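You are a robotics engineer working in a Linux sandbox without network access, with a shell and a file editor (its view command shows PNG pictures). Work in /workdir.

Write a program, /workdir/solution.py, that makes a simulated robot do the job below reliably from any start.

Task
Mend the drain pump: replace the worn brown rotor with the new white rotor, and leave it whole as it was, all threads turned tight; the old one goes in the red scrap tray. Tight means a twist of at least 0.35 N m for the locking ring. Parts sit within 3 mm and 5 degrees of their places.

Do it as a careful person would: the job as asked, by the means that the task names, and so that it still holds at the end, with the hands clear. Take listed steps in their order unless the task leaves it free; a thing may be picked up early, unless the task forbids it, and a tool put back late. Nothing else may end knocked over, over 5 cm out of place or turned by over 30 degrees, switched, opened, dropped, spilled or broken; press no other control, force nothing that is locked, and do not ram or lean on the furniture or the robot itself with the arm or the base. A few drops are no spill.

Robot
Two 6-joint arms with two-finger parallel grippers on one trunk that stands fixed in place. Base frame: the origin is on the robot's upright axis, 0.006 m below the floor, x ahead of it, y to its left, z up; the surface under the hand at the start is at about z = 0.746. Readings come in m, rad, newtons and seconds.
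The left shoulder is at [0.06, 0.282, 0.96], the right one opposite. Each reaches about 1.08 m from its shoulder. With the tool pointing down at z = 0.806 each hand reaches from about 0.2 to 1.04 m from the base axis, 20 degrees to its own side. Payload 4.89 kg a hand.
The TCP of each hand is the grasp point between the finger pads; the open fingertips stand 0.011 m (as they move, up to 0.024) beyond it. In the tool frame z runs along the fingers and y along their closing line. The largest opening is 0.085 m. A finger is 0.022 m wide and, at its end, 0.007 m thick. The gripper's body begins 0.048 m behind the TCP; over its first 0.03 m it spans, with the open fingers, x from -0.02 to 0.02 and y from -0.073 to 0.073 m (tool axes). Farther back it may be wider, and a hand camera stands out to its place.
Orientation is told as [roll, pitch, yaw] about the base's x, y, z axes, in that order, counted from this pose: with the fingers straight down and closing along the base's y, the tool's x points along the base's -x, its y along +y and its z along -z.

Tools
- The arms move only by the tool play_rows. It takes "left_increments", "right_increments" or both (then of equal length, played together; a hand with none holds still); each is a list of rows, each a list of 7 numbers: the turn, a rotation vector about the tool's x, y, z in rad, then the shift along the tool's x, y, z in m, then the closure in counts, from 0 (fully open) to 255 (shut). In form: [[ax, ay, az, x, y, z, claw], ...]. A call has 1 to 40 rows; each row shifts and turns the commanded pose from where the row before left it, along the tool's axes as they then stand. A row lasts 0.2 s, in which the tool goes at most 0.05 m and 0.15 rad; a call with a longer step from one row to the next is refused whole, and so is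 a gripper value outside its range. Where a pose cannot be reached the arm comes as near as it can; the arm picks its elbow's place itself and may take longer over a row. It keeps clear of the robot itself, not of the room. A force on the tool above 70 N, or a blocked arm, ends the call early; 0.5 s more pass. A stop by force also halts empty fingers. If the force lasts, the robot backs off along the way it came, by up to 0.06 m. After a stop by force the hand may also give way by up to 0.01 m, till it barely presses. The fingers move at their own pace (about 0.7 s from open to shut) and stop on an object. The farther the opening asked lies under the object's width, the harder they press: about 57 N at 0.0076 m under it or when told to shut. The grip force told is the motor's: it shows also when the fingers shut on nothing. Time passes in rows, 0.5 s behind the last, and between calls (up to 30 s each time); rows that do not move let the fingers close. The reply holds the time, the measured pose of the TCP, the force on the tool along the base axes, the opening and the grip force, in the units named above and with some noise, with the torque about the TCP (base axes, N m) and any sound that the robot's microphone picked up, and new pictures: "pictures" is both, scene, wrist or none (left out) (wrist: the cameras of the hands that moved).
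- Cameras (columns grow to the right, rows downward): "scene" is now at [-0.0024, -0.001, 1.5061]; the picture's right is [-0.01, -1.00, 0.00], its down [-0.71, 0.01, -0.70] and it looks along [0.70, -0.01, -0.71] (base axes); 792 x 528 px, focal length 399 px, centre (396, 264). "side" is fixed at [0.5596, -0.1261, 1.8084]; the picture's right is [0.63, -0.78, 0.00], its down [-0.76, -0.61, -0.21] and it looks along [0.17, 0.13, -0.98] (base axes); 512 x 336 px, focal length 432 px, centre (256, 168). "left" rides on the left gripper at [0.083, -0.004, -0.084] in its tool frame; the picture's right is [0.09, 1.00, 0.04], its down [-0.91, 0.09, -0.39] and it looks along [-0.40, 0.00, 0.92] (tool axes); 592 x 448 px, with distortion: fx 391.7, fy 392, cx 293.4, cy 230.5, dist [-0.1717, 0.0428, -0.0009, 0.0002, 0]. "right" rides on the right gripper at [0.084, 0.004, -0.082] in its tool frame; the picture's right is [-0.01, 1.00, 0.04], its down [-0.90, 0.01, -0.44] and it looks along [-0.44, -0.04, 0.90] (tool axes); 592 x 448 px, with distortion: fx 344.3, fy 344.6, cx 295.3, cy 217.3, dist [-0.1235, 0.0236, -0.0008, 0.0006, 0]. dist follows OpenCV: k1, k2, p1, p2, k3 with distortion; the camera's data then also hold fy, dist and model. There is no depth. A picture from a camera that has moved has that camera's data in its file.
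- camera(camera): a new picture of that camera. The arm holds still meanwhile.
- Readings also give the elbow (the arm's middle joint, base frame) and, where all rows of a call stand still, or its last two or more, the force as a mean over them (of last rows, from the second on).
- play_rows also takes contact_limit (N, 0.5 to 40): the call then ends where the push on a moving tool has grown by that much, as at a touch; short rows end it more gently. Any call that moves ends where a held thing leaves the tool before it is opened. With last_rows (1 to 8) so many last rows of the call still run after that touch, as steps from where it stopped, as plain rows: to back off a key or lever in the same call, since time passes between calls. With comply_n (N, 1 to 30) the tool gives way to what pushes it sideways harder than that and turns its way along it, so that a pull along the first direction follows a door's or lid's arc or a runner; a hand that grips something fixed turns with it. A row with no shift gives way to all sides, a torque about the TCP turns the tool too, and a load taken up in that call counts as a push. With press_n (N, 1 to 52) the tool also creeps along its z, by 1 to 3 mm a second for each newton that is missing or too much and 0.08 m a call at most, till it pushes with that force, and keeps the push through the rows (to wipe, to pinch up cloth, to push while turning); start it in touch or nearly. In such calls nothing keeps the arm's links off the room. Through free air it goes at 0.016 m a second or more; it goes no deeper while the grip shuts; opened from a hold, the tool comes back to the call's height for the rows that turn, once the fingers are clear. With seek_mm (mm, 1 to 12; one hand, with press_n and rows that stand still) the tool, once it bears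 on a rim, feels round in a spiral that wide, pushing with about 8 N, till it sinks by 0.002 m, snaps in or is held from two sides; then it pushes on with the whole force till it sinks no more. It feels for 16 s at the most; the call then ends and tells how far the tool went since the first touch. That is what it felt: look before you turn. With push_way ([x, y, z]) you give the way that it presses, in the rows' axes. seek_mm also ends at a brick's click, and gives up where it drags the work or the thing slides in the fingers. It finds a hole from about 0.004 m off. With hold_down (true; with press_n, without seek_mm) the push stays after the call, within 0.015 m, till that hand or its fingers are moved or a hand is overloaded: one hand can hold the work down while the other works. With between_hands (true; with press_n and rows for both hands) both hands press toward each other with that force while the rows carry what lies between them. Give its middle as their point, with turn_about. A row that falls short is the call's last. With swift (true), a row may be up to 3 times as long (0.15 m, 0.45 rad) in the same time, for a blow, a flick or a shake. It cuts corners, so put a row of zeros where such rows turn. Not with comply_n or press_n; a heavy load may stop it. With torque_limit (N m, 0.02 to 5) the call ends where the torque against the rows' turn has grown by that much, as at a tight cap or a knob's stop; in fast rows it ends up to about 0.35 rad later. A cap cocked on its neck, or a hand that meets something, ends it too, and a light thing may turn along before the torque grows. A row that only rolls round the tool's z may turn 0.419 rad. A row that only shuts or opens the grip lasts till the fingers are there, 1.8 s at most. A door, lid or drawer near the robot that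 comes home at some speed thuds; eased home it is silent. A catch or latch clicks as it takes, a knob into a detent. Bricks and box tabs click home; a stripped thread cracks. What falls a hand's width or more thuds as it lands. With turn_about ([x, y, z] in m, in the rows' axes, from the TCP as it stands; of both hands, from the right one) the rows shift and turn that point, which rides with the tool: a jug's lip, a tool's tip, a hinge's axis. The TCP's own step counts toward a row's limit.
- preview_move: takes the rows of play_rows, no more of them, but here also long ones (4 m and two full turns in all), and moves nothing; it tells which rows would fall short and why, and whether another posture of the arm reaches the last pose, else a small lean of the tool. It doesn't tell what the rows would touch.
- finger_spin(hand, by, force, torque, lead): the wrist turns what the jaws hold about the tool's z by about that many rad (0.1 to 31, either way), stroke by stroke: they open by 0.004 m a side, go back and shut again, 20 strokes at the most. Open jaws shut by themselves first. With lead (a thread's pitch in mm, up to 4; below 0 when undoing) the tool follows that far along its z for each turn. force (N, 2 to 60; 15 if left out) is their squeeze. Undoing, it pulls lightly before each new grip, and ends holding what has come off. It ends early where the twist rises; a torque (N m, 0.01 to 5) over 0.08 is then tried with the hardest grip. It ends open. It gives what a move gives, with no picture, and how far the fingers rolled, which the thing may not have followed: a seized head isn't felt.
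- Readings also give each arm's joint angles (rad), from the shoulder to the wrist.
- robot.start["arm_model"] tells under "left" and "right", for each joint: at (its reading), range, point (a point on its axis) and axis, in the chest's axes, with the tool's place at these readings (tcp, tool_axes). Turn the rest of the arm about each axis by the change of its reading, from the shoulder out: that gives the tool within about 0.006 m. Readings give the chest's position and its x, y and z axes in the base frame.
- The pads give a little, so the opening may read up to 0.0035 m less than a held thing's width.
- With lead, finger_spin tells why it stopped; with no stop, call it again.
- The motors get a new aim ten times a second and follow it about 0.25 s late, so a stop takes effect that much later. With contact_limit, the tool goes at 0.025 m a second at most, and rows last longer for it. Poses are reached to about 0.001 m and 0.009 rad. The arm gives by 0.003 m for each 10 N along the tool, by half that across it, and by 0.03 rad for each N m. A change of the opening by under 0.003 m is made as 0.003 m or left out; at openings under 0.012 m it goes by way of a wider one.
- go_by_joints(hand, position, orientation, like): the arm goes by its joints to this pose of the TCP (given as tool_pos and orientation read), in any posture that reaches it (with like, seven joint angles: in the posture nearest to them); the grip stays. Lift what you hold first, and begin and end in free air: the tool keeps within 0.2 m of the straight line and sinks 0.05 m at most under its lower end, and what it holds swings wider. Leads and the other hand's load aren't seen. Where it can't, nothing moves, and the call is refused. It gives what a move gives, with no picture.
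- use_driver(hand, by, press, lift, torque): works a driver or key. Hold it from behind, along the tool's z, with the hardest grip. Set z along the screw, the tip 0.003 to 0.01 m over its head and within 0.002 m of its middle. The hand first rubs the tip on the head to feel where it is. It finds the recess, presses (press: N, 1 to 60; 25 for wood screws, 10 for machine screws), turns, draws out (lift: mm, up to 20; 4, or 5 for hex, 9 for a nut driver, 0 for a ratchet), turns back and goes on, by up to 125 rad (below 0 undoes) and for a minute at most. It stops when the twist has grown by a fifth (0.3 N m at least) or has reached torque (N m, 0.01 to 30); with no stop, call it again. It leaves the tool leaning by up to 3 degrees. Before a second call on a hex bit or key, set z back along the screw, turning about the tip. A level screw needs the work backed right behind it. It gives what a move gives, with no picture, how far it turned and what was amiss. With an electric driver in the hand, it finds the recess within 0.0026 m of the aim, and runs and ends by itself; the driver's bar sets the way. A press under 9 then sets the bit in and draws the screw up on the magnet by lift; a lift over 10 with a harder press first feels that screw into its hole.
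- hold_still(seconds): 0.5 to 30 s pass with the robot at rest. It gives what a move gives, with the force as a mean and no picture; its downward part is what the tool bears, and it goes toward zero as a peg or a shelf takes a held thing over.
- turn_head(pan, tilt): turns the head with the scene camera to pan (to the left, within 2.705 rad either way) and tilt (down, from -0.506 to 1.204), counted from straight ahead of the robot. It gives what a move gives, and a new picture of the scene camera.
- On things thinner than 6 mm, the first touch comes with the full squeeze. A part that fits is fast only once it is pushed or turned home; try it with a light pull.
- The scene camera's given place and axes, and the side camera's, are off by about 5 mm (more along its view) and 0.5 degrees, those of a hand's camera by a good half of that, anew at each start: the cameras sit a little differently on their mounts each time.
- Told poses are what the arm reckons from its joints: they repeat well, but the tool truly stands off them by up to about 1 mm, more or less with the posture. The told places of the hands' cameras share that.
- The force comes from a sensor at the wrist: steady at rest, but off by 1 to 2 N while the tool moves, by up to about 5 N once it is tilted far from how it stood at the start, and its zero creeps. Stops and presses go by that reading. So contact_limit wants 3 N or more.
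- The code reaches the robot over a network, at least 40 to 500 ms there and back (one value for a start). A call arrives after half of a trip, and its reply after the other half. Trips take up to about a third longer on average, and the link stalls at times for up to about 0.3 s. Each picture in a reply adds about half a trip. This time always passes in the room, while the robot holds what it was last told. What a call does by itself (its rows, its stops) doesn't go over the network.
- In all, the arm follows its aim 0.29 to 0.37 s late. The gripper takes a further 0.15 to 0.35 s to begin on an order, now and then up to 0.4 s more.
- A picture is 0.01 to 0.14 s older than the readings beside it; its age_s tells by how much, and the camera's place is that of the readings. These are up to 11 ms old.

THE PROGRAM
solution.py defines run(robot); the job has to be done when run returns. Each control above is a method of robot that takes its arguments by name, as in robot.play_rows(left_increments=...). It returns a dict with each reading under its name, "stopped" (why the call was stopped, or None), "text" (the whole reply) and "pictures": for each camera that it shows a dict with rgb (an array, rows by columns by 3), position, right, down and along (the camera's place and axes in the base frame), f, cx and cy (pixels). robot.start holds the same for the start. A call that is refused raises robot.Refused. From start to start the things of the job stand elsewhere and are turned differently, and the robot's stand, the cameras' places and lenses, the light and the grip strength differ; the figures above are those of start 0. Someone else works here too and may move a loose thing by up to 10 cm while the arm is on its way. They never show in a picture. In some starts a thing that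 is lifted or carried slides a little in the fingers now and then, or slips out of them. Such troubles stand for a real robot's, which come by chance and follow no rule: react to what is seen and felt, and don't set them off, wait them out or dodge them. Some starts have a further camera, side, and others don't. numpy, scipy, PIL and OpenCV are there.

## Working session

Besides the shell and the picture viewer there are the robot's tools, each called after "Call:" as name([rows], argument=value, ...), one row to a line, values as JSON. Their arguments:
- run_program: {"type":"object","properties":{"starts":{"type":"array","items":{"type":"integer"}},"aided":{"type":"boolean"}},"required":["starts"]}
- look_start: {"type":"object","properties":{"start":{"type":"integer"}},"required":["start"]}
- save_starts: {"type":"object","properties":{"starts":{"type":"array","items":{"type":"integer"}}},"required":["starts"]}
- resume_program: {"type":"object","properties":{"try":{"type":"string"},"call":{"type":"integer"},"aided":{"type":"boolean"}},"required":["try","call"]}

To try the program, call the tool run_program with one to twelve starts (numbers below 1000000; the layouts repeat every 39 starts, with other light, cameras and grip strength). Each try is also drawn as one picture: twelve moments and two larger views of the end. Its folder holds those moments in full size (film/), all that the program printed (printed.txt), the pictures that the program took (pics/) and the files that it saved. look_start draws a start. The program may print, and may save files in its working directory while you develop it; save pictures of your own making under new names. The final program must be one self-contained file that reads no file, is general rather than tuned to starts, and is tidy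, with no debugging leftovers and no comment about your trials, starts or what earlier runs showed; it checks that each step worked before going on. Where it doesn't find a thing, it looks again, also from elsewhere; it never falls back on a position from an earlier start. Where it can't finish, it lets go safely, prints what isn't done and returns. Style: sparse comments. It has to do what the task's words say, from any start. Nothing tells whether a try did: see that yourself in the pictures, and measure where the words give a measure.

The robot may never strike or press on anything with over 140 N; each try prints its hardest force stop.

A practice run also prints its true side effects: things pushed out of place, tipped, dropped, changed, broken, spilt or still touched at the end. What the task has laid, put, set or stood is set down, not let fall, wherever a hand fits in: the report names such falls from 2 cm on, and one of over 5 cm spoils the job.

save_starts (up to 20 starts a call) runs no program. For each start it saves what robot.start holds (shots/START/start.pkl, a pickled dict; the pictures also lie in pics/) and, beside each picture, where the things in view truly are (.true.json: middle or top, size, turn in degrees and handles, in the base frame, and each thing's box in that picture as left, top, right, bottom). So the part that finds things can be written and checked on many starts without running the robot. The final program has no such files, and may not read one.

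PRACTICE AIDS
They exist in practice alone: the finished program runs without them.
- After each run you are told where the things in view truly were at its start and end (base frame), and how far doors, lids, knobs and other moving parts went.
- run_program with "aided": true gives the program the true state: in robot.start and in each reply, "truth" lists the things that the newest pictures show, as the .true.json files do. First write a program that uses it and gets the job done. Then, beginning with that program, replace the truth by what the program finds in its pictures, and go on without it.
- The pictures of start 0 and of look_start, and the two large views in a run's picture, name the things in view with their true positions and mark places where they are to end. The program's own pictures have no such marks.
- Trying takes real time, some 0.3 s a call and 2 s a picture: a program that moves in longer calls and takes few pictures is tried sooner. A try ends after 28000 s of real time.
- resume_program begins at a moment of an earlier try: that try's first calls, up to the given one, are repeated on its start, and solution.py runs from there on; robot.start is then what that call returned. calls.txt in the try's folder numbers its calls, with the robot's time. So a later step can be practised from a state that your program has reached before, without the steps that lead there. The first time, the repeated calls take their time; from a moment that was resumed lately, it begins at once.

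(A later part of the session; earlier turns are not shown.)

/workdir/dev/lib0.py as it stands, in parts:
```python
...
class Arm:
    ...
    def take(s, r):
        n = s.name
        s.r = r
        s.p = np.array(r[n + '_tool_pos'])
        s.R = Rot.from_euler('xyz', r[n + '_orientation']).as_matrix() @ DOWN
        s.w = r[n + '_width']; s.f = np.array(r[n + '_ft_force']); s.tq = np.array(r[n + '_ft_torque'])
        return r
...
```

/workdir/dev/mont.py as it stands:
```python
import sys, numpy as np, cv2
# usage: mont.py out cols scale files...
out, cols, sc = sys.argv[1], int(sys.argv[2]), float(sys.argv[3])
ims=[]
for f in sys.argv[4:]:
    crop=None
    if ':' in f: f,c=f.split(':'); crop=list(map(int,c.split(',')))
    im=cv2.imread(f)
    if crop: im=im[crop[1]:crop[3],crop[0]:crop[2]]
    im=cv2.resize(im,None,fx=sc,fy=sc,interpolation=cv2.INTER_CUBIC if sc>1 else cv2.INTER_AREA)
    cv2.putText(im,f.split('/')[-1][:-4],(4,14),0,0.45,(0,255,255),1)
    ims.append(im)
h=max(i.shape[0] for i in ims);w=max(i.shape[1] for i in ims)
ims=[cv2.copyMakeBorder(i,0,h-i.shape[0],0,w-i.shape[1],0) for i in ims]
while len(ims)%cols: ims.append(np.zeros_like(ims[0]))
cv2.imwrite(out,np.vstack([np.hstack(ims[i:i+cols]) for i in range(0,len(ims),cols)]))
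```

Call:
resume_program(try="008_start0", call=267, aided=true)

```text
start 0: the program ran to its end; ended at 521 s after 79 calls; force stops 0; side effects: pump ring is still touched; pump worn was dropped, not set down; picture: runs/010_start0/film.png
truly, at the start (base frame, m): white rotor middle [0.845, -0.194, 0.791], turned 3.0 degrees; pump cover middle [0.759, -0.041, 0.858], turned -44.0 degrees; locking ring middle [0.759, -0.041, 0.842], turned -44.0 degrees; worn brown rotor middle [0.759, -0.041, 0.823], turned -44.0 degrees; red scrap tray top [0.64, 0.094, 0.763], turned 127.0 degrees; long silver link middle [0.543, 0.294, 0.759], turned -148.0 degrees; red scrap tray middle [0.64, 0.094, 0.772], turned 127.0 degrees; pump motor middle [0.781, -0.034, 0.8], turned -44.0 degrees
truly, at the end (base frame, m): white rotor middle [0.759, -0.04, 0.823], turned -17.0 degrees; pump cover middle [0.758, -0.04, 0.859], turned -76.0 degrees; locking ring middle [0.758, -0.04, 0.842], turned 57.0 degrees; worn brown rotor middle [0.662, 0.144, 0.78], turned 76.0 degrees; red scrap tray top [0.689, 0.126, 0.763], turned 108.0 degrees; pump motor middle [0.781, -0.041, 0.8], turned -63.0 degrees; pump work board middle [0.796, -0.02, 0.764], turned -62.0 degrees; red scrap tray middle [0.689, 0.126, 0.772], turned 108.0 degrees; drain pump leaflet middle [1.066, 0.132, 0.879], turned -46.0 degrees; long silver link middle [0.543, 0.294, 0.759], turned -148.0 degrees
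.2 -0.1 -0.1] [-1.64  0.33  1.12] 0.0611 None []
   [-0.005, 0.005, -0.273] [-0.3 -2.4  3.5] [-1.87  0.59  0.94] 0.0611 None []
   [-0.007, 0.005, -0.291] [-2.4 -5.4  0.2] [ 1.26 -0.41  1.53] 0.0611 None []
   [-0.007, 0.009, -0.311] [-2.9 -2.9 -0.7] [ 1.23 -0.44  1.57] 0.0611 None []
   [-0.007, 0.009, -0.328] [-5.2 -5.1  0.3] [ 1.58 -0.35  1.55] 0.0607 None []
   [-0.007, 0.007, -0.344] [-2.9  0.6  1.5] [-1.36  0.77  1.19] 0.0607 None []
   [-0.007, 0.005, -0.367] [-4.2  0.2  6.8] [-1.94  0.91  1.21] 0.0607 None []
   [-0.007, 0.007, -0.386] [-3.4 -2.8  0. ] [ 0.91 -0.41  1.77] 0.0607 None []
   truth [('locking ring', [0.757, -0.041, 0.842], 79.0, 0), ('pump motor', [0.779, -0.035, 0.8], -47.0, 0)]
   [-0.007, 0.007, -0.403] [-7.8 -0.5  7.7] [-1.12  0.87  0.9 ] 0.0607 None []
   [-0.007, 0.005, -0.429] [-4.   0.9  0.3] [-0.97  0.7   0.88] 0.0607 None []
   [-0.007, 0.005, -0.447] [-3.2  1.4  0.7] [-1.36  0.76  1.01] 0.0607 None []
   [-0.007, 0.007, -0.466] [-7.2 -4.   1.5] [ 0.58 -0.06  1.26] 0.0607 None []
   [-0.005, 0.006, -0.489] [-4.1 -3.   0.5] [ 1.78 -1.06  1.93] 0.0607 None []
   [-0.005, 0.007, -0.51] [-2.6  2.5  0.1] [-0.22  0.32  1.25] 0.0607 None []
   [-0.005, 0.007, -0.527] [-6.3 -1.   2.6] [-0.32  0.47  0.89] 0.0607 None []
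   [-0.005, 0.005, -0.55] [-1.9 -0.7  0.3] [ 1.19 -0.44  1.74] 0.0607 None []
   [-0.005, 0.005, -0.569] [-4.6  0.4  0.5] [ 1.54 -0.8   1.5 ] 0.0607 None []
   [-0.003, 0.006, -0.592] [-8.9 -0.5 13.2] [-1.1   1.02  0.89] 0.0607 None []
   truth [('locking ring', [0.758, -0.04, 0.842], 68.0, 0), ('pump motor', [0.781, -0.037, 0.8], -55.0, 0)]
   [-0.002, 0.007, -0.606] [-1.2  3.2 -0.2] [-0.2  -0.02  1.82] 0.0607 None []
   [-0.002, 0.007, -0.623] [-3.8  1.7  0.7] [ 0.17 -0.16  1.26] 0.0607 None []
   [-0.002, 0.007, -0.639] [-4.7  0.2  0.4] [ 0.37 -0.25  1.26] 0.0611 None []
   [-0.001, 0.009, -0.667] [-1.1  3.6  0. ] [-0.31  0.08  1.67] 0.0611 None []
   [-0.002, 0.007, -0.688] [-2.1  1.4  0.3] [ 0.96 -0.61  1.52] 0.0611 None []
   [-0.002, 0.008, -0.702] [-4.9  1.2  0.4] [0.04 0.25 1.39] 0.0611 None []
   [-0.002, 0.009, -0.723] [-4.3  0.8  0.4] [ 1.43 -1.48  2.03] 0.0611 None []
   [-0.002, 0.009, -0.749] [-4.7  0.9  0.1] [ 1.07 -1.    1.65] 0.0611 None []
   [-0.002, 0.007, -0.763] [-2.1  1.2  0.3] [ 1.76 -1.37  1.63] 0.0611 None []
   [-0.002, 0.007, -0.78] [-3.9  1.1  0.1] [ 0.6  -0.3   1.25] 0.0611 None []
   truth [('locking ring', [0.758, -0.04, 0.842], 58.0, 0), ('pump motor', [0.781, -0.04, 0.8], -63.0, 0)]
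```

```bash
cd /workdir; grep -v "^move" runs/010*/printed.txt | cut -c1-700 | head -55
```

```text
seek t: 415.7 | tool_pos: [0.7592, -0.0412, 0.8607] | orientation: [0.001, 0.002, 2.799] | ft_force: [-1.5, -1.2, 0.6] | mean force: [0.05, -0.84, 7.41] | ft_torque: [0.04, -0.09, 0.01] | width: 0.0607 | gripper_force: 56.1 | joint angles: [0.328, 0.843, 0.0, 1.091, 1.936, 1.573, -2.471] | right joints allow a turn about the tool's z of: [5.411, -0.524] | the right tool went since the first touch: [-0.001, -0.0011, -0.0022] | stops so far: 2, the hardest at 106 N | stopped in row 5 (right hand): it sank and bears again, or is held from two sides; the commanded pose is now the measured one
{'stopped': 'stopped in row 5 (right hand): it sank and bears again, or is held from two sides; the commanded pose is now the measured one', 't': 415.7, 'the right tool went since the first touch': [-0.001, -0.0011, -0.0022], 'chest position': [0.0001, 0.0001, 0.96], 'chest axes': [[1.0, 0.0001, 0.0001], [-0.0001, 1.0, 0.0001], [-0.0001, -0.0001, 1.0]], 'head pan, tilt': [-0.012, 0.791], 'stops so far': '2, the hardest at 106 N', 'stopped in row 5 (right hand)': 'it sank and bears again, or is held from two sides; the commanded pose is now the measured one', 'pictures': {}}
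   truth [('locking ring', [0.759, -0.041, 0.848], 82.0, 0), ('pump motor', [0.781, -0.034, 0.8], -44.0, 0)]
  turn 0 0 418.2 [ 0.7588 -0.0414  0.8603] [0.0, 0.005, 1.475] [-5.1 -2.7  4.9] [-0.11 -0.01  0.06] 0.0607 None []
  turn 0 1 420.3 [ 0.7583 -0.0407  0.8596] [-0.002, 0.005, 0.161] [-4.1 -1.3  3.9] [0.06 0.04 0.04] 0.0607 None []
  turn 0 2 422.4 [ 0.7587 -0.0402  0.8592] [-0.004, 0.002, -1.164] [-4.1  0.5  3.5] [0.19 0.   0.05] 0.0607 None []
  turn 0 3 424.6 [ 0.7593 -0.0405  0.8589] [0.0, 0.0, -2.481] [-1.5 -2.1  6.3] [0.25 0.03 0.04] 0.0607 None []
   truth [('locking ring', [0.759, -0.041, 0.846], 139.0, 0), ('pump motor', [0.781, -0.034, 0.8], -44.0, 0)]
grip 10 0.0818 0.0 [ 0.7593 -0.0406  0.8589] [ 0.  -0.1  0.7] [ 0.03 -0.01  0.01] 427.0
grip 255 0.062 54.8 [ 0.7597 -0.0411  0.8562] [ 0.7 -0.2  0.2] [0.02 0.08 0.01] 433.4
  turn 1 0 435.6 [ 0.7593 -0.0411  0.8559] [0.002, 0.006, 1.473] [-3.6 -2.2  1. ] [-0.07  0.02  0.03] 0.062 None []
  turn 1 1 437.7 [ 0.759  -0.0409  0.8553] [-0.002, 0.005, 0.155] [-4.2 -0.9  0.3] [-0.03 -0.07  0.05] 0.062 None []
  turn 1 2 439.8 [ 0.7594 -0.0404  0.8548] [-0.003, 0.002, -1.164] [-0.1  0.4  0.7] [ 0.16 -0.06 -0.02] 0.062 None []
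  turn 1 3 442.0 [ 0.76   -0.0407  0.8543] [0.0, 0.002, -2.478] [ 0.2 -0.4 -0.3] [ 0.07 -0.06 -0.01] 0.062 None []
   truth [('locking ring', [0.76, -0.041, 0.845], -163.0, 0), ('pump motor', [0.782, -0.034, 0.8], -43.0, 0)]
grip 10 0.0815 0.1 [ 0.7599 -0.0407  0.8543] [-0.2 -0.3 -0.4] [ 0.05 -0.05  0.01] 444.0
grip 255 0.0611 56.3 [ 0.7599 -0.0412  0.8542] [0.1 0.5 0.2] [-0.04  0.01  0.01] 450.5
  turn 2 0 452.6 [ 0.7595 -0.0415  0.8541] [0.003, 0.003, 1.471] [-1.2 -2.5 -0.1] [-0.03 -0.03  0.04] 0.0611 None []
  turn 2 1 454.7 [ 0.7594 -0.0412  0.8539] [0.0, 0.005, 0.157] [-3.1 -0.9 -0.1] [0.26 0.04 0.03] 0.0611 None []
  turn 2 2 456.8 [ 0.7593 -0.041   0.8528] [0.0, 0.0, -1.164] [-0.4 -0.6  0.2] [ 0.1  -0.02  0.02] 0.0611 None []
  turn 2 3 458.9 [ 0.7598 -0.0411  0.8524] [0.002, 0.0, -2.485] [ 0.  -0.2  0.4] [ 0.01 -0.06 -0.01] 0.0611 None []
   truth [('locking ring', [0.76, -0.041, 0.843], -106.0, 0), ('pump motor', [0.782, -0.034, 0.8], -44.0, 0)]
grip 10 0.0818 0.1 [ 0.7598 -0.0411  0.8524] [-0.4 -0.1  0.4] [ 0.03 -0.06  0.  ] 461.1
grip 255 0.062 55.1 [ 0.7595 -0.0413  0.8529] [0.2 0.6 0.1] [-0.09  0.    0.01] 467.5
  turn 3 0 469.7 [ 0.7595 -0.0414  0.8525] [0.004, 0.0, 1.478] [0.1 0.4 0.4] [-0.07  0.01 -0.02] 0.062 None []
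  turn 3 1 471.7 [ 0.7594 -0.0412  0.8521] [0.002, 0.002, 0.159] [-0.2 -0.8  0.1] [ 0.32  0.03 -0.01] 0.062 None []
  turn 3 2 473.0 [ 0.7597 -0.0413  0.8521] [0.0, 0.002, -0.052] [ 2.6 -0.1  0.2] [-0.04  0.26 -0.51] 0.0617 stopped in row 3 (right hand): the torque grew by the amount asked; the commanded pose is now the measured one []
   truth [('locking ring', [0.759, -0.041, 0.842], 94.0, 0), ('pump motor', [0.781, -0.034, 0.8], -43.0, 0)]
 t: 473.0 | tool_pos: [0.7597, -0.0413, 0.8521] | orientation: [0.0, 0.002, -0.052] | ft_force: [2.6, -0.1, 0.2] | ft_torque: [-0.04, 0.26, -0.51] | width: 0.0617 | gripper_force: 54.1 | joint angles: [0.326, 0.853, 0.0, 1.096, 1.946, 1.571, 0.379] | right joints allow a turn about the tool's z of: [2.618, -3.316] | stops so far: 2, the hardest at 106 N | stopped in row 3 (right hand): the torque grew by the amount asked; the commanded pose is now the measured one
 t 474.9 p [ 0.7596 -0.0412  0.852 ] o [0.0, 0.002, -0.04] F [2.83, -0.69, 0.55] T [-0.15  0.06 -0.38] w 0.0617 j7 0.368 None
   [-0.001, 0.002, -0.045] [0.6 0.3 0.1] [-0.05 -0.03  0.14] 0.0617 None []
   [-0.002, 0.002, -0.063] [ 1.2 -1.4  0.2] [-0.11  0.2   0.2 ] 0.0617 None []
   [-0.002, 0.0, -0.077] [1.9 1.5 0.6] [-0.33 -0.22  0.54] 0.0617 None []
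   [-0.001, 0.0, -0.091] [ 2.8 -0.9  0.6] [0.41 0.16 0.38] 0.0617 None []
   [-0.002, 0.0, -0.11] [-0.7 -2.6  1.5] [0.39 0.08 0.44] 0.0617 None []
   [-0.002, -0.002, -0.129] [ 2.4 -2.1  0.8] [0.85 0.05 0.63] 0.0617 None []
   [-0.003, 0.007, -0.146] [-0.7 -2.7  1.2] [ 0.98 -0.11  0.65] 0.0617 None []
   [-0.002, 0.0, -0.166] [1.3 2.2 0.1] [-0.55 -0.06  0.89] 0.0611 None []
   [-0.002, 0.0, -0.183] [1.2 1.1 0.1] [-1.11  0.22  0.65] 0.0611 None []
   [-0.001, 0.004, -0.201] [-1.8 -3.5  1.9] [0.96 0.03 0.69] 0.0611 None []
   truth [('locking ring', [0.759, -0.041, 0.842], 87.0, 0), ('pump motor', [0.781, -0.034, 0.8], -44.0, 0)]
   [-0.003, 0.005, -0.22] [-0.8 -0.4  1.9] [-1.    0.4   0.65] 0.0611 None []
   [-0.005, 0.007, -0.239] [-2.6 -6.   1. ] [ 1.1  -0.06  0.99] 0.0611 None []
   [-0.005, 0.003, -0.256] [ 2.2 -0.1 -0.1] [-1.64  0.33  1.12] 0.0611 None []
   [-0.005, 0.005, -0.273] [-0.3 -2.4  3.5] [-1.87  0.59  0.94] 0.0611 None []
   [-0.007, 0.005, -0.291] [-2.4 -5.4  0.2] [ 1.26 -0.41  1.53] 0.0611 None []
   [-0.007, 0.009, -0.311] [-2.9 -2.9 -0.7] [ 1.23 -0.44  1.57] 0.0611 None []
   [-0.007, 0.009, -0.328] [-5.2 -5.1  0.3] [ 1.58 -0.35  1.55] 0.0607 None []
   [-0.007, 0.007, -0.344] [-2.9  0.6  1.5] [-1.36  0.77  1.19] 0.0607 None []
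   [-0.007, 0.005, -0.367] [-4.2  0.2  6.8] [-1.94  0.91  1.21] 0.0607 None []
   [-0.007, 0.007, -0.386] [-3.4 -2.8  0. ] [ 0.91 -0.41  1.77] 0.0607 None []
   truth [('locking ring', [0.757, -0.041, 0.842], 79.0, 0), ('pump motor', [0.779, -0.035, 0.8], -47.0, 0)]
   [-0.007, 0.007, -0.403] [-7.8 -0.5  7.7] [-1.12  0.87  0.9 ] 0.0607 None []
   [-0.007, 0.005, -0.429] [-4.   0.9  0.3] [-0.97  0.7   0.88] 0.0607 None []
   [-0.007, 0.005, -0.447] [-3.2  1.4  0.7] [-1.36  0.76  1.01] 0.0607 None []
```

```bash
cd /workdir; cat > tmp/dims.py <<'E'
import pickle, json, glob, numpy as np, os
rows=[]
for s in range(39):
    th={}
    for f in glob.glob(f'shots/{s}/pics/*.true.json'):
        for t in json.load(open(f))['things']:
            if 'centre' in t: th[t['name']]=t
            else: th['traytop']=t
    c=th['pump cover'];r=th['locking ring'];w=th['white rotor']
    k=(c['size'][0]+c['size'][2]+r['size'][0]+w['size'][0]+w['size'][2])
    g=lambda n,f:f(th[n]) if n in th else np.nan
    top=c['foot_top_z'][1]; foot=c['foot_top_z'][0]
    a=np.radians(c['yaw']);R=np.array([[np.cos(a),np.sin(a)],[-np.sin(a),np.cos(a)]])
    loc=lambda t:R@(np.array(t['centre'][:2])-c['centre'][:2])
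    rows.append(dict(k=k,cd=c['size'][0],ch=c['size'][2],rd=r['size'][0],rh=r['size'][2],wd=w['size'][0],wh=w['size'][2],
      ringfoot=r['foot_top_z'][0]-foot-((r['yaw']-c['yaw'])%360)/360*0.002,
      rotorfoot=g('worn brown rotor',lambda t:t['foot_top_z'][0]-foot),rim=g('pump motor',lambda t:t['foot_top_z'][1]-foot),
      board=g('red scrap tray',lambda t:t['foot_top_z'][0]-foot),table=g('long silver link',lambda t:t['foot_top_z'][0]-foot),
      bx=g('pump work board',lambda t:t['size'][0]),by=g('pump work board',lambda t:t['size'][1]),bz=g('pump work board',lambda t:t['size'][2]),
      bcx=g('pump work board',lambda t:loc(t)[0]),bcy=g('pump work board',lambda t:loc(t)[1]),
      mx=g('pump motor',lambda t:t['size'][0]),my=g('pump motor',lambda t:t['size'][1]),mcx=g('pump motor',lambda t:loc(t)[0]),mcy=g('pump motor',lambda t:loc(t)[1])))
    if 'drain pump leaflet' in th: print(s,'leaflet',loc(th['drain pump leaflet']).round(3),th['drain pump leaflet']['yaw']-c['yaw'],end='; ')
K=np.array([r['k'] for r in rows]); K=K*np.mean([r['cd'] for r in rows]/K)/0.05
print('\nk',K[0],K.min(),K.max())
for n in rows[0]:
    v=np.array([r[n] for r in rows])/K*1000
    print(n,np.nanmean(v).round(2),np.nanstd(v).round(2),np.isfinite(v).sum())
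np.save('tmp/K.npy',K)
E
python3 tmp/dims.py; python3 dev/mont.py tmp/a.png 5 0.6 $(for s in 1 2 3 4 5 6 7 9 13 16 18 21 24 32 36 37 40 57 96 1000; do echo shots/$s/pics/000_right.png; done)
```

```text
3 leaflet [-0.066  0.307] -1.0; 5 leaflet [-0.056  0.295] 4.0; 9 leaflet [-0.029  0.308] 9.0; 10 leaflet [-0.123  0.302] 8.0; 15 leaflet [-0.124  0.316] 6.0; 21 leaflet [0.143 0.279] -5.0; 27 leaflet [-0.038  0.324] -9.0; 34 leaflet [-0.106  0.336] 1.0; 35 leaflet [-0.081  0.31 ] 2.0; 
k 1.0619926269368698 0.9190320810030603 1.0619926269368698
k 244.82 0.0 39
cd 50.0 0.25 39
ch 44.48 0.22 39
rd 58.26 0.28 39
rh 17.21 0.3 39
wd 33.36 0.27 39
wh 58.72 0.28 39
ringfoot -2.02 0.35 39
rotorfoot -40.51 0.37 13
rim 6.03 0.39 28
board -70.84 0.39 38
table -82.97 0.42 39
bx 465.31 1.01 17
by 222.41 0.42 17
bz 32.29 0.24 17
bcx -0.08 0.44 17
bcy 40.41 0.56 17
mx 85.51 0.3 28
my 95.16 0.34 28
mcx 10.41 0.36 28
mcy 19.22 0.36 28
```

View /workdir/tmp/a.png

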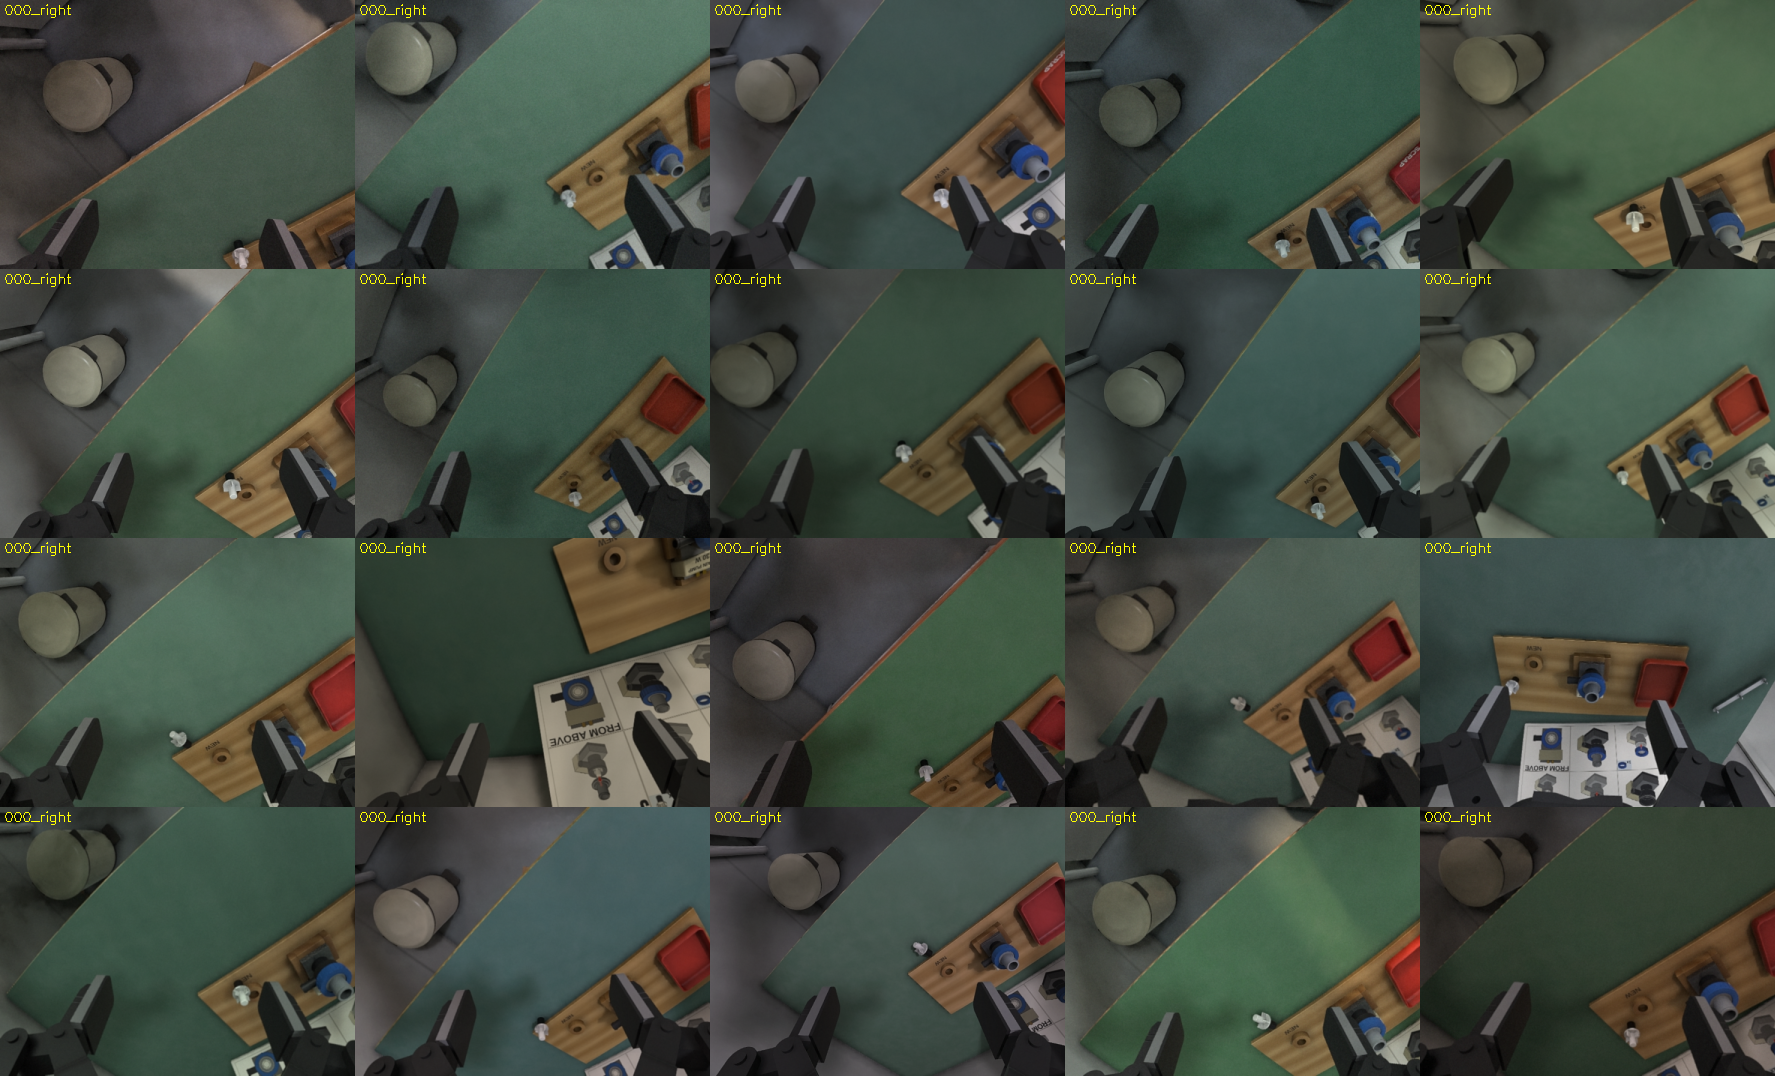

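```bash
cd /workdir; mkdir -p src; cat > src/a_vision.py <<'E'
"""Replace the rotor of the drain pump.

One arm does the job. Ring, cover and rotors are bodies of revolution; they are found by
fitting their outlines to the hand camera's pictures, and they are seated by touch.
"""
from dataclasses import dataclass, replace

import cv2
import numpy as np
from scipy.spatial.transform import Rotation

UP = np.array([0.0, 0.0, 1.0])
POINTING_DOWN = np.diag([-1.0, 1.0, -1.0])
FULL_OPENING = 0.085
SHUT = 255

# Shapes as stacked tubes (inner radius, outer radius, bottom, top). These and the lengths
# below are in the kit's own unit, about a millimetre, which is measured on the spot.
SHAPES = {
    "ring": np.array([[25.6, 28.9, 0, 12.2], [19.4, 28.9, 12.2, 17.2]]),
    "cover": np.array([[17, 19.9, 0, 6], [10, 25, 6, 10.1], [10, 18.6, 10.1, 15.2],
                       [10, 12.8, 15.2, 39.5], [10, 13.4, 39.5, 42.5], [10, 12.8, 42.5, 44.5]]),
    "new rotor": np.array([[0, 9.6, 0, 28.3], [0, 16.7, 28.3, 31.3], [0, 7.05, 31.3, 58.7]]),
    "housing": np.array([[10.5, 24.6, -45, -13], [20.4, 24.6, -13, 6]]),
}
SHAPES["old rotor"] = SHAPES["new rotor"]
# Heights count from the foot of the seated cover.
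SEATS = {"ring": -2.0, "cover": 0.0, "old rotor": -40.5, "new rotor": -40.5}
BOARD_TOP, TABLE_TOP = -70.8, -83.0


def unit(v):
    return np.asarray(v, float) / np.linalg.norm(v, axis=-1, keepdims=True)


def turn(vector):
    return Rotation.from_rotvec(vector).as_matrix()


def turn_vector(matrix):
    return Rotation.from_matrix(matrix).as_rotvec()


def wrap(angle):
    return (angle + np.pi) % (2 * np.pi) - np.pi


def angle_between(a, b):
    return np.arccos(np.clip(a @ b, -1, 1))


def across(axis):
    first = unit(np.cross([0, 1, 0] if abs(axis[2]) > 0.7 else UP, axis))
    return first, np.cross(axis, first)


def finger_length(width):
    """How far the fingertips stand beyond the TCP at this opening."""
    return np.sqrt(0.0575 ** 2 - (width / 2 - 0.0055) ** 2) - 0.033


@dataclass(frozen=True, eq=False)
class Part:
    name: str
    foot: np.ndarray
    axis: np.ndarray
    scale: float

    @property
    def tubes(self):
        return SHAPES[self.name] * self.scale

    @property
    def length(self):
        return self.tubes[-1, 3]

    @property
    def radius(self):
        return self.tubes[:, 1].max()

    @property
    def middle(self):
        return self.foot + self.axis * self.length / 2

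    @property
    def tilt(self):
        return angle_between(self.axis, UP)

    @property
    def lowest(self):
        ends = self.tubes[:, 2:] * self.axis[2] - self.tubes[:, 1:2] * np.sin(self.tilt)
        return self.foot[2] + ends.min()

    def at(self, height):
        return self.foot + self.axis * height * self.scale

    def shifted(self, shift):
        return replace(self, foot=self.foot + shift)

    def contains(self, points, margin=0.0):
        offset = points - self.foot
        z = offset @ self.axis
        r = np.sqrt(np.maximum((offset ** 2).sum(-1) - z ** 2, 0))
        inside = np.zeros(z.shape, bool)
        for inner, outer, bottom, top in self.tubes:
            inside |= ((r >= inner - margin) & (r < outer + margin)
                       & (z > bottom - margin) & (z < top + margin))
        return inside

    def outline(self, eye, spacing):
        """Points on the rims and on the flanks as seen from eye, with their tangents."""
        offset = eye - self.foot
        offset = offset - (offset @ self.axis) * self.axis + 1e-9
        front = unit(offset)
        side = np.cross(self.axis, front)
        points, tangents = [], []
        rims = [(r, z, wall) for tube in self.tubes for wall, r in enumerate(tube[:2]) if r
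                for z in tube[2:]]
        for r, z, _ in (rim for rim in rims if rims.count(rim) == 1):
            t = np.linspace(0, 2 * np.pi, int(2 * np.pi * r / spacing), endpoint=False)[:, None]
            points.append(z * self.axis + r * (np.cos(t) * front + np.sin(t) * side))
            tangents.append(np.cos(t) * side - np.sin(t) * front)
        for _, r, bottom, top in self.tubes:
            near = r / np.linalg.norm(offset)
            z = np.arange(bottom + spacing / 2, top, spacing)[:, None]
            for sign in (-1, 1) if near < 0.9 else ():
                points.append(z * self.axis + r * (near * front + sign * np.sqrt(1 - near ** 2) * side))
                tangents.append(np.tile(self.axis, (len(z), 1)))
        return self.foot + np.vstack(points), np.vstack(tangents)


class View:
    """A picture with its camera. hand is the tool's (position, axes, opening), if it rides on one."""

    def __init__(self, picture, hand=None, mount=np.zeros(6)):
        self.rgb = cv2.GaussianBlur(np.asarray(picture["rgb"], np.float32), (0, 0), 0.7)
        self.focal = np.array([picture["f"], picture.get("fy", picture["f"])], float)
        self.centre = np.array([picture["cx"], picture["cy"]]) - 0.5
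        self.dist = np.array(picture.get("dist", np.zeros(5)), float)
        self.told_eye = np.array(picture["position"], float)
        self.told_axes = np.array([picture[k] for k in ("right", "down", "along")], float).T
        self.remount(mount)
        self.clear = np.ones(self.rgb.shape[:2], np.float32)
        if hand:
            self.mask_fingers(*hand)
        tone = np.sqrt((self.rgb + 6) / (self.rgb.mean() + 6))
        self.slopes = [cv2.Scharr(tone, cv2.CV_32F, *order) / 32 for order in ((1, 0), (0, 1))]
        self.grain = max(np.median(np.linalg.norm(self.slopes[0], axis=2)), 0.003)

    def remount(self, mount):
        self.mount = mount
        self.eye = self.told_eye + self.told_axes @ mount[:3]
        self.axes = self.told_axes @ turn(mount[3:])

    def mask_fingers(self, position, axes, width):
        tip, half = finger_length(width), width / 2
        blocks = [(0.012, half - 0.0005, half + 0.009, tip - 0.04, tip + 0.001),
                  (0.014, half + 0.005, half + 0.018, tip - 0.045, tip - 0.005),
                  (0.02, half - 0.002, 0.078, -0.07, tip - 0.038),
                  (0.03, -0.01, 0.078, -0.07, -0.048)]
        for sign in (-1, 1):
            for x, y0, y1, z0, z1 in blocks:
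                corners = np.array([(a, sign * b, c) for a in (-x, x) for b in (y0, y1) for c in (z0, z1)])
                pixels = self.project(position + corners @ axes.T).round().astype(np.int32)
                cv2.fillConvexPoly(self.clear, cv2.convexHull(pixels), 0)

    def project(self, points):
        seen = (points - self.eye) @ self.axes
        depth = np.maximum(seen[..., 2], 0.01)
        x, y = np.clip(seen[..., 0] / depth, -2, 2), np.clip(seen[..., 1] / depth, -2, 2)
        k1, k2, p1, p2, k3 = self.dist
        rr = np.minimum(x * x + y * y, 2.5)
        radial = 1 + rr * (k1 + rr * (k2 + rr * k3))
        bent = np.stack([x * radial + 2 * p1 * x * y + p2 * (rr + 2 * x * x),
                         y * radial + 2 * p2 * x * y + p1 * (rr + 2 * y * y)], -1)
        return bent * self.focal + self.centre

    def on_level(self, pixels, height):
        flat = ((np.asarray(pixels, float) - self.centre) / self.focal).reshape(-1, 1, 2)
        flat = cv2.undistortPointsIter(flat, np.eye(3), self.dist, None, None, (3, 30, 1e-9))[:, 0]
        rays = np.c_[flat, np.ones(len(flat))] @ self.axes.T
        points = self.eye + rays * (height - self.eye[2]) / np.minimum(rays[:, 2:], -1e-3)
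        return points.reshape(np.shape(pixels)[:-1] + (3,))

    def pixel_size(self, point):
        return np.linalg.norm(point - self.eye) / self.focal[0]

    def hidden(self, points, parts):
        steps = np.r_[np.geomspace(0.0006, 0.008, 9), np.arange(0.01, 0.085, 0.002)]
        way = points[:, None] + unit(self.eye - points)[:, None] * steps[:, None]
        behind = sample(self.clear, self.project(points)) < 0.99
        for part in parts:
            behind |= part.contains(way, -0.0001).any(1)
        return behind

    def edges(self, part, others=(), spacing=4.0):
        """The visible points of the part's outline, and their normals in the picture."""
        points, tangents = part.outline(self.eye, spacing * self.pixel_size(part.middle))
        shown = ~self.hidden(points, [part, *others])
        points, tangents = points[shown], tangents[shown]
        along = unit(self.project(points + 1e-4 * tangents) - self.project(points) + 1e-12)
        return points, along[:, ::-1] * [1, -1]

    def contrast(self, pixels, normals):
        """How strong an edge with this normal is at these pixels, in multiples of the grain."""
        dx, dy = (sample(slope, pixels) for slope in self.slopes)
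        nx, ny = normals[..., :1], normals[..., 1:]
        over = np.linalg.norm(dx * nx + dy * ny, axis=-1)
        along = np.linalg.norm(dy * nx - dx * ny, axis=-1)
        return np.maximum(over - along, 0) / self.grain

    def nearest_edges(self, points, normals, reach):
        """For each outline point: where its edge lies in the picture, and how sure that is."""
        pixels = self.project(points)
        steps = np.arange(-reach - 1, reach + 1.1, 0.5)
        strength = self.contrast(pixels[:, None] + normals[:, None] * steps[:, None], normals[:, None])
        before, here, after = strength[:, :-4], strength[:, 2:-2], strength[:, 4:]
        peak = (here > before) & (here > after) & (here >= strength[:, 1:-3]) & (here >= strength[:, 3:-1])
        sure = peak * here ** 2 / (here ** 2 + 25)
        best = np.arange(len(points)), (sure * np.exp(-(steps[2:-2] / reach) ** 2)).argmax(1)
        bend = np.maximum(2 * here[best] - before[best] - after[best], 1e-6)
        offset = steps[2:-2][best[1]] + np.clip((after[best] - before[best]) / bend / 2, -0.5, 0.5)
        return pixels + normals * offset[:, None], sure[best]


def sample(image, pixels):
    flat = np.asarray(pixels, np.float32).reshape(-1, 2)
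    padded = np.zeros((len(flat) // 256 + 1, 256, 2), np.float32)
    padded.reshape(-1, 2)[:len(flat)] = flat
    values = cv2.remap(image, padded, None, cv2.INTER_LINEAR)
    return values.reshape((-1,) + image.shape[2:])[:len(flat)].reshape(pixels.shape[:-1] + image.shape[2:])


def fit(parts, views, shifts, turns=(), others=(), calibrate=False, reaches=(6, 4, 3, 2, 2, 1.5)):
    """Move the parts till their outlines lie on the pictures' edges.

    shifts and turns are the ways in which each part may move, each as long as its likely size.
    With calibrate, the kit's unit and the camera's place on its mount are fitted as well.
    """
    ways = np.array([[*s, 0, 0, 0] for s in shifts] + [[0, 0, 0, *t] for t in turns], float)
    mount = views[0].mount
    values = np.zeros(len(parts) * len(ways) + 7 * calibrate)

    def posed(values):
        grow = 1 + 0.05 * values[-1] if calibrate else 1.0
        for view in views if calibrate else ():
            view.remount(mount + values[-7:-1] * [0.003, 0.003, 0.004, 0.006, 0.006, 0.006])
        moved = []
        for part, own in zip(parts, values[:len(parts) * len(ways)].reshape(len(parts), -1) @ ways):
            matrix = grow * turn(own[3:])
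            foot = part.middle + own[:3] + matrix @ (part.foot - part.middle)
            moved.append((Part(part.name, foot, unit(matrix @ part.axis), part.scale * grow), matrix))
        return moved

    def misses(values, matches):
        moved = posed(values)
        return np.concatenate([
            ((view.project(moved[i][0].foot + own @ moved[i][1].T) - found) * normals).sum(1)
            for view, i, own, normals, found, _ in matches])

    for reach in reaches:
        moved, matches = posed(values), []
        for view in views:
            for i, (part, matrix) in enumerate(moved):
                points, normals = view.edges(part, [p for p, _ in moved if p is not part] + list(others))
                own = (points - part.foot) @ np.linalg.inv(matrix).T
                matches.append((view, i, own, normals, *view.nearest_edges(points, normals, reach)))
        sure = np.concatenate([match[-1] for match in matches])
        miss = misses(values, matches)
        slopes = np.array([misses(values + d, matches) - miss for d in 1e-3 * np.eye(len(values))]) / 1e-3
        step = np.zeros(len(values))
        for _ in range(5):
            weighted = slopes * sure / (1 + ((miss + step @ slopes) * 3 / reach) ** 2) / reach ** 2
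            step = -np.linalg.solve(weighted @ slopes.T + np.eye(len(values)), weighted @ miss + values)
        values = values + step
    return [part for part, _ in posed(values)]


def edge_score(part, views, others=()):
    """The share of the part's visible outline that the pictures bear out."""
    scores = []
    for view in views:
        points, normals = view.edges(part, others)
        found, sure = view.nearest_edges(points, normals, 1.5)
        scores.extend(sure * np.exp(-((found - view.project(points)) ** 2).sum(1) / 2))
    return sum(scores) / max(len(scores), 25 * len(views))
E
cat > dev/vt.py <<'E'
import sys, json, pickle, time
sys.path.insert(0,'/workdir/src')
from a_vision import *
np.set_printoptions(suppress=True, linewidth=200, precision=4)
def load(f):
    p=json.load(open(f+'.json')); p['rgb']=cv2.imread(f+'.png')[:,:,::-1].copy(); return p
def handview(f,start,arm,w=0.085,mount=np.zeros(6)):
    d=pickle.load(open(f'/workdir/shots/{start}/start.pkl','rb')); p0=d['pictures'][arm]
    R0=Rotation.from_euler('xyz',d[arm+'_orientation']).as_matrix()@POINTING_DOWN
    cp=R0.T@(p0['position']-d[arm+'_tool_pos']); cR=R0.T@np.array([p0[k] for k in('right','down','along')]).T
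    p=load(f); R=np.array([p[k] for k in('right','down','along')]).T@cR.T
    v=View(p,(np.array(p['position'])-R@cp,R,w),mount); v.hand=(np.array(p['position'])-R@cp,R,w); return v
def overlay(view,parts,others=(),half=100,z=3,text=''):
    c=view.project(parts[0].middle).round().astype(int)
    im=cv2.copyMakeBorder((view.rgb*(0.6+0.4*view.clear[...,None])*min(2.5,110/view.rgb.mean())).clip(0,255).astype(np.uint8),400,400,400,400,0)
    c=np.clip(c,-200,700)
    im=im[c[1]-half+400:c[1]+half+400,c[0]-half+400:c[0]+half+400]
    im=cv2.resize(im,(int(2*half*z),)*2,interpolation=cv2.INTER_CUBIC)[:,:,::-1].copy()
    for p in parts:
        pts,n=view.edges(p,[q for q in parts if q is not p]+list(others))
        for q in (view.project(pts)-c+half+0.5)*z-0.5:
            cv2.circle(im,tuple((q*16).astype(int)),10,(0,255,255),-1,cv2.LINE_AA,4)
    cv2.putText(im,text,(3,14),0,0.45,(255,255,255),1)
    return im
def sheet(ims,cols,out):
    ims=list(ims)
    while len(ims)%cols: ims.append(np.zeros_like(ims[0]))
    cv2.imwrite(out,np.vstack([np.hstack(ims[i:i+cols]) for i in range(0,len(ims),cols)]))
E
cat > tmp/t1.py <<'E'
import sys; sys.path.insert(0,'dev')
from vt import *
import glob
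fs=sorted(glob.glob('runs/006_start0/pics/*right.png'))[1:6]+[f'runs/004_start0/pics/{n}_right.png' for n in ('016','021','023','028')]
V=[handview(f[:-4],0,'right') for f in fs]
c=Part('cover',np.array([.759,-.041,.835]),UP,0.00106); r=Part('ring',c.at(-2),UP,c.scale)
t=time.time()
c,r=fit([c,r],V,0.01*np.eye(3),calibrate=True,reaches=(10,8,6,4,3,2,2,1.5))
print(time.time()-t,c,r,V[0].mount*1000,edge_score(c,V,[r]),edge_score(r,V,[c]))
m=V[0].mount
ims=[overlay(V[i],[c,r],z=2.5) for i in (2,7)]
w=Part('new rotor',np.array([.845,-.194,.7595]),UP,c.scale)
W=[handview(f'runs/004_start0/pics/{n}_right',0,'right',mount=m) for n in ('033','036','038')]
w,=fit([w],W,0.01*np.eye(3),0.1*np.eye(3)[:2]); print(w,edge_score(w,W))
ims+=[overlay(W[1],[w],half=62.5*0+62,z=500/124)]
L=[handview(f'runs/007_start0/pics/{n}_left',0,'left') for n in ('125','128','130')]
c2=Part('cover',np.array([.659,-.079,.976-.0236]),UP,c.scale)
c2,=fit([c2],L,0.01*np.eye(3),0.02*np.eye(3)[:2],reaches=(12,10,8,6,4,3,2,2,1.5)); print(c2)
ims+=[overlay(L[i],[c2],half=62,z=500/124) for i in (1,2)]
L=[handview(f'runs/007_start0/pics/{n}_left',0,'left') for n in ('172','174')]
c2=Part('old rotor',np.array([.66,-.079,.956-.031])+c2.foot-np.array([.659,-.079,.976-.0236]),UP,c.scale)
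c2,=fit([c2],L,0.01*np.eye(3),0.02*np.eye(3)[:2],reaches=(12,10,8,6,4,3,2,2,1.5)); print(c2)
ims+=[overlay(L[i],[c2],half=80,z=500/160) for i in (0,)]
sheet(ims,3,'tmp/a.png')
E
python3 tmp/t1.py
```

```text
0.6075053215026855 Part(name='cover', foot=array([ 0.7588, -0.0417,  0.8338]), axis=array([0., 0., 1.]), scale=np.float64(0.0010660421200556322)) Part(name='ring', foot=array([ 0.7589, -0.0416,  0.8316]), axis=array([0., 0., 1.]), scale=np.float64(0.0010660421200556322)) [-3.9691  0.8404 -3.0758  1.8375 -2.755  -3.13  ] 0.41495072669552224 0.6146204232607275
Part(name='new rotor', foot=array([ 0.8452, -0.1935,  0.7585]), axis=array([-0.026 , -0.0214,  0.9994]), scale=np.float64(0.0010660421200556322)) 0.6185657767639051Traceback (most recent call last):
  File "/workdir/tmp/t1.py", line 15, in <module>
    ims+=[overlay(W[1],[w],half=62.5*0+62,z=500/124)]
          ~~~~~~~^^^^^^^^^^^^^^^^^^^^^^^^^^^^^^^^^^^
  File "/workdir/dev/vt.py", line 17, in overlay
    im=im[c[1]-half+400:c[1]+half+400,c[0]-half+400:c[0]+half+400]
       ~~^^^^^^^^^^^^^^^^^^^^^^^^^^^^^^^^^^^^^^^^^^^^^^^^^^^^^^^^^
TypeError: slice indices must be integers or None or have an __index__ method
```

View /workdir/tmp/a.png

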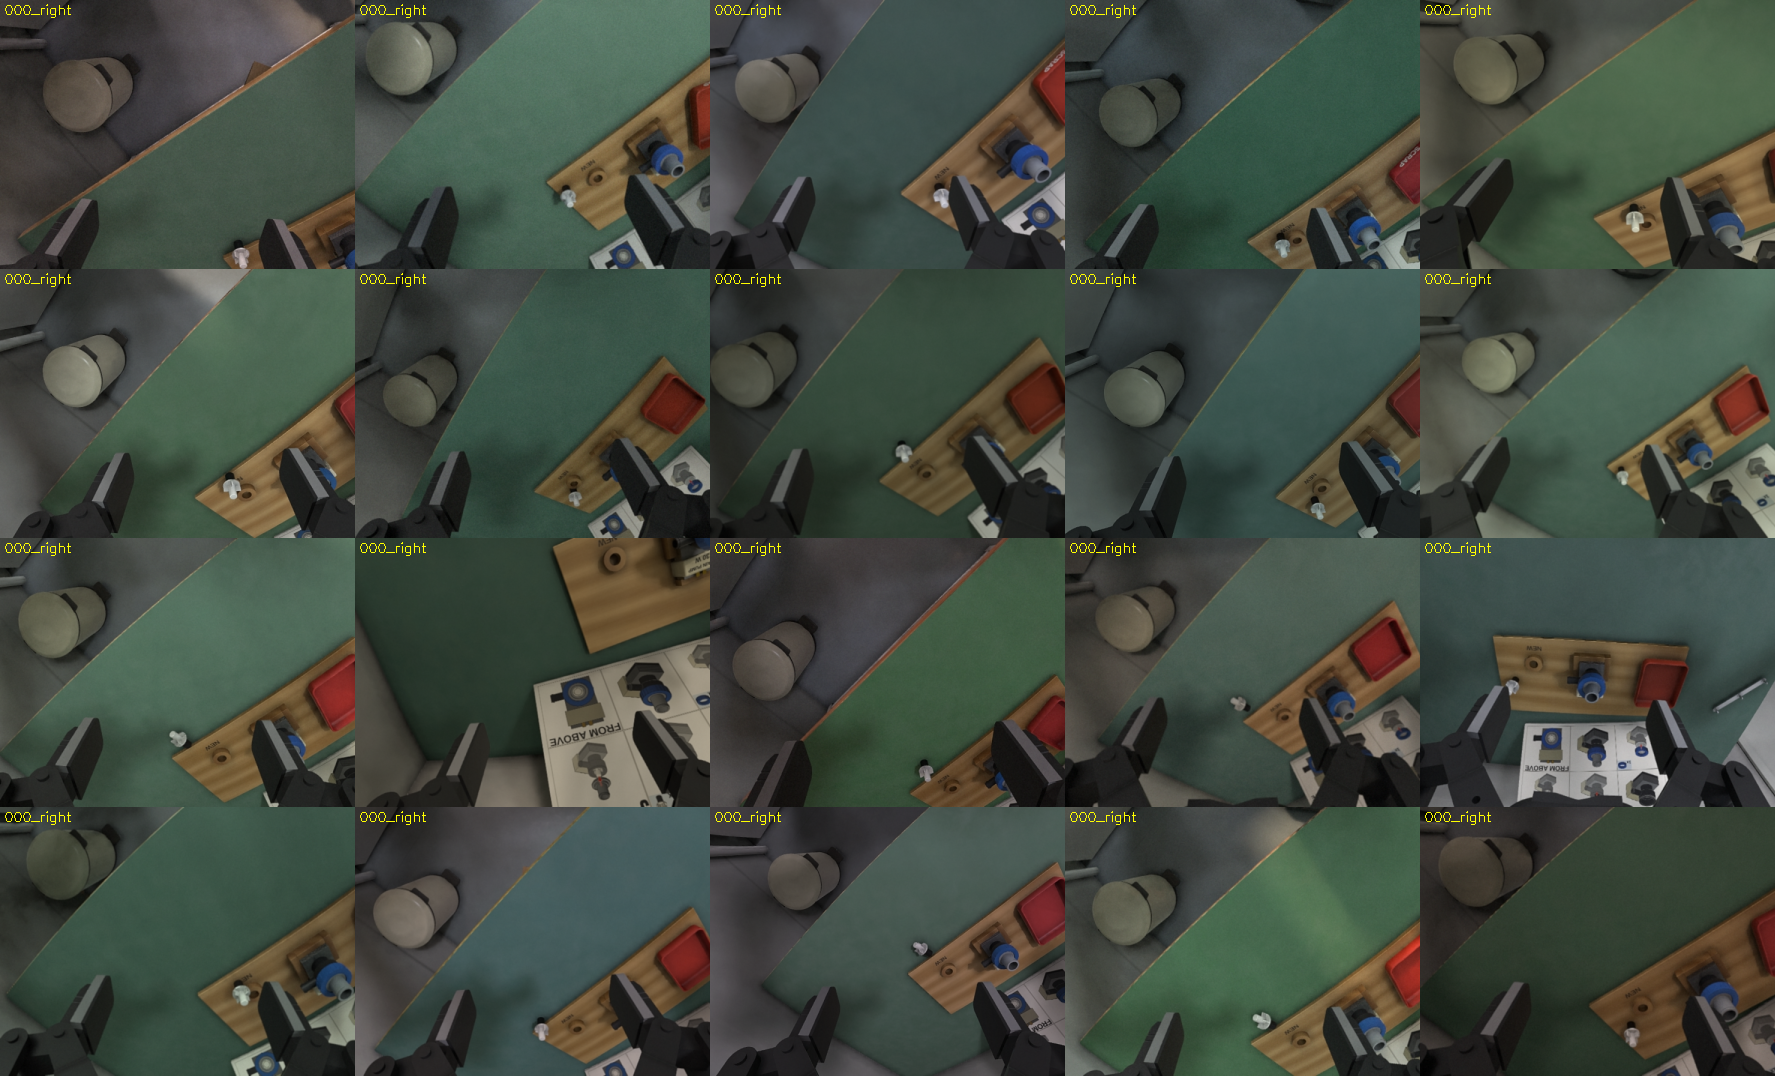

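```bash
cd /workdir; sed -i 's/62.5\*0+62/62/' tmp/t1.py; rm tmp/a.png; python3 tmp/t1.py | tail -2
```

```text
Part(name='cover', foot=array([ 0.6584, -0.079 ,  0.9523]), axis=array([0.015 , 0.005 , 0.9999]), scale=np.float64(0.0010660421200556322))
Part(name='old rotor', foot=array([ 0.6582, -0.0796,  0.926 ]), axis=array([ 0.0148, -0.0096,  0.9998]), scale=np.float64(0.0010660421200556322))
```

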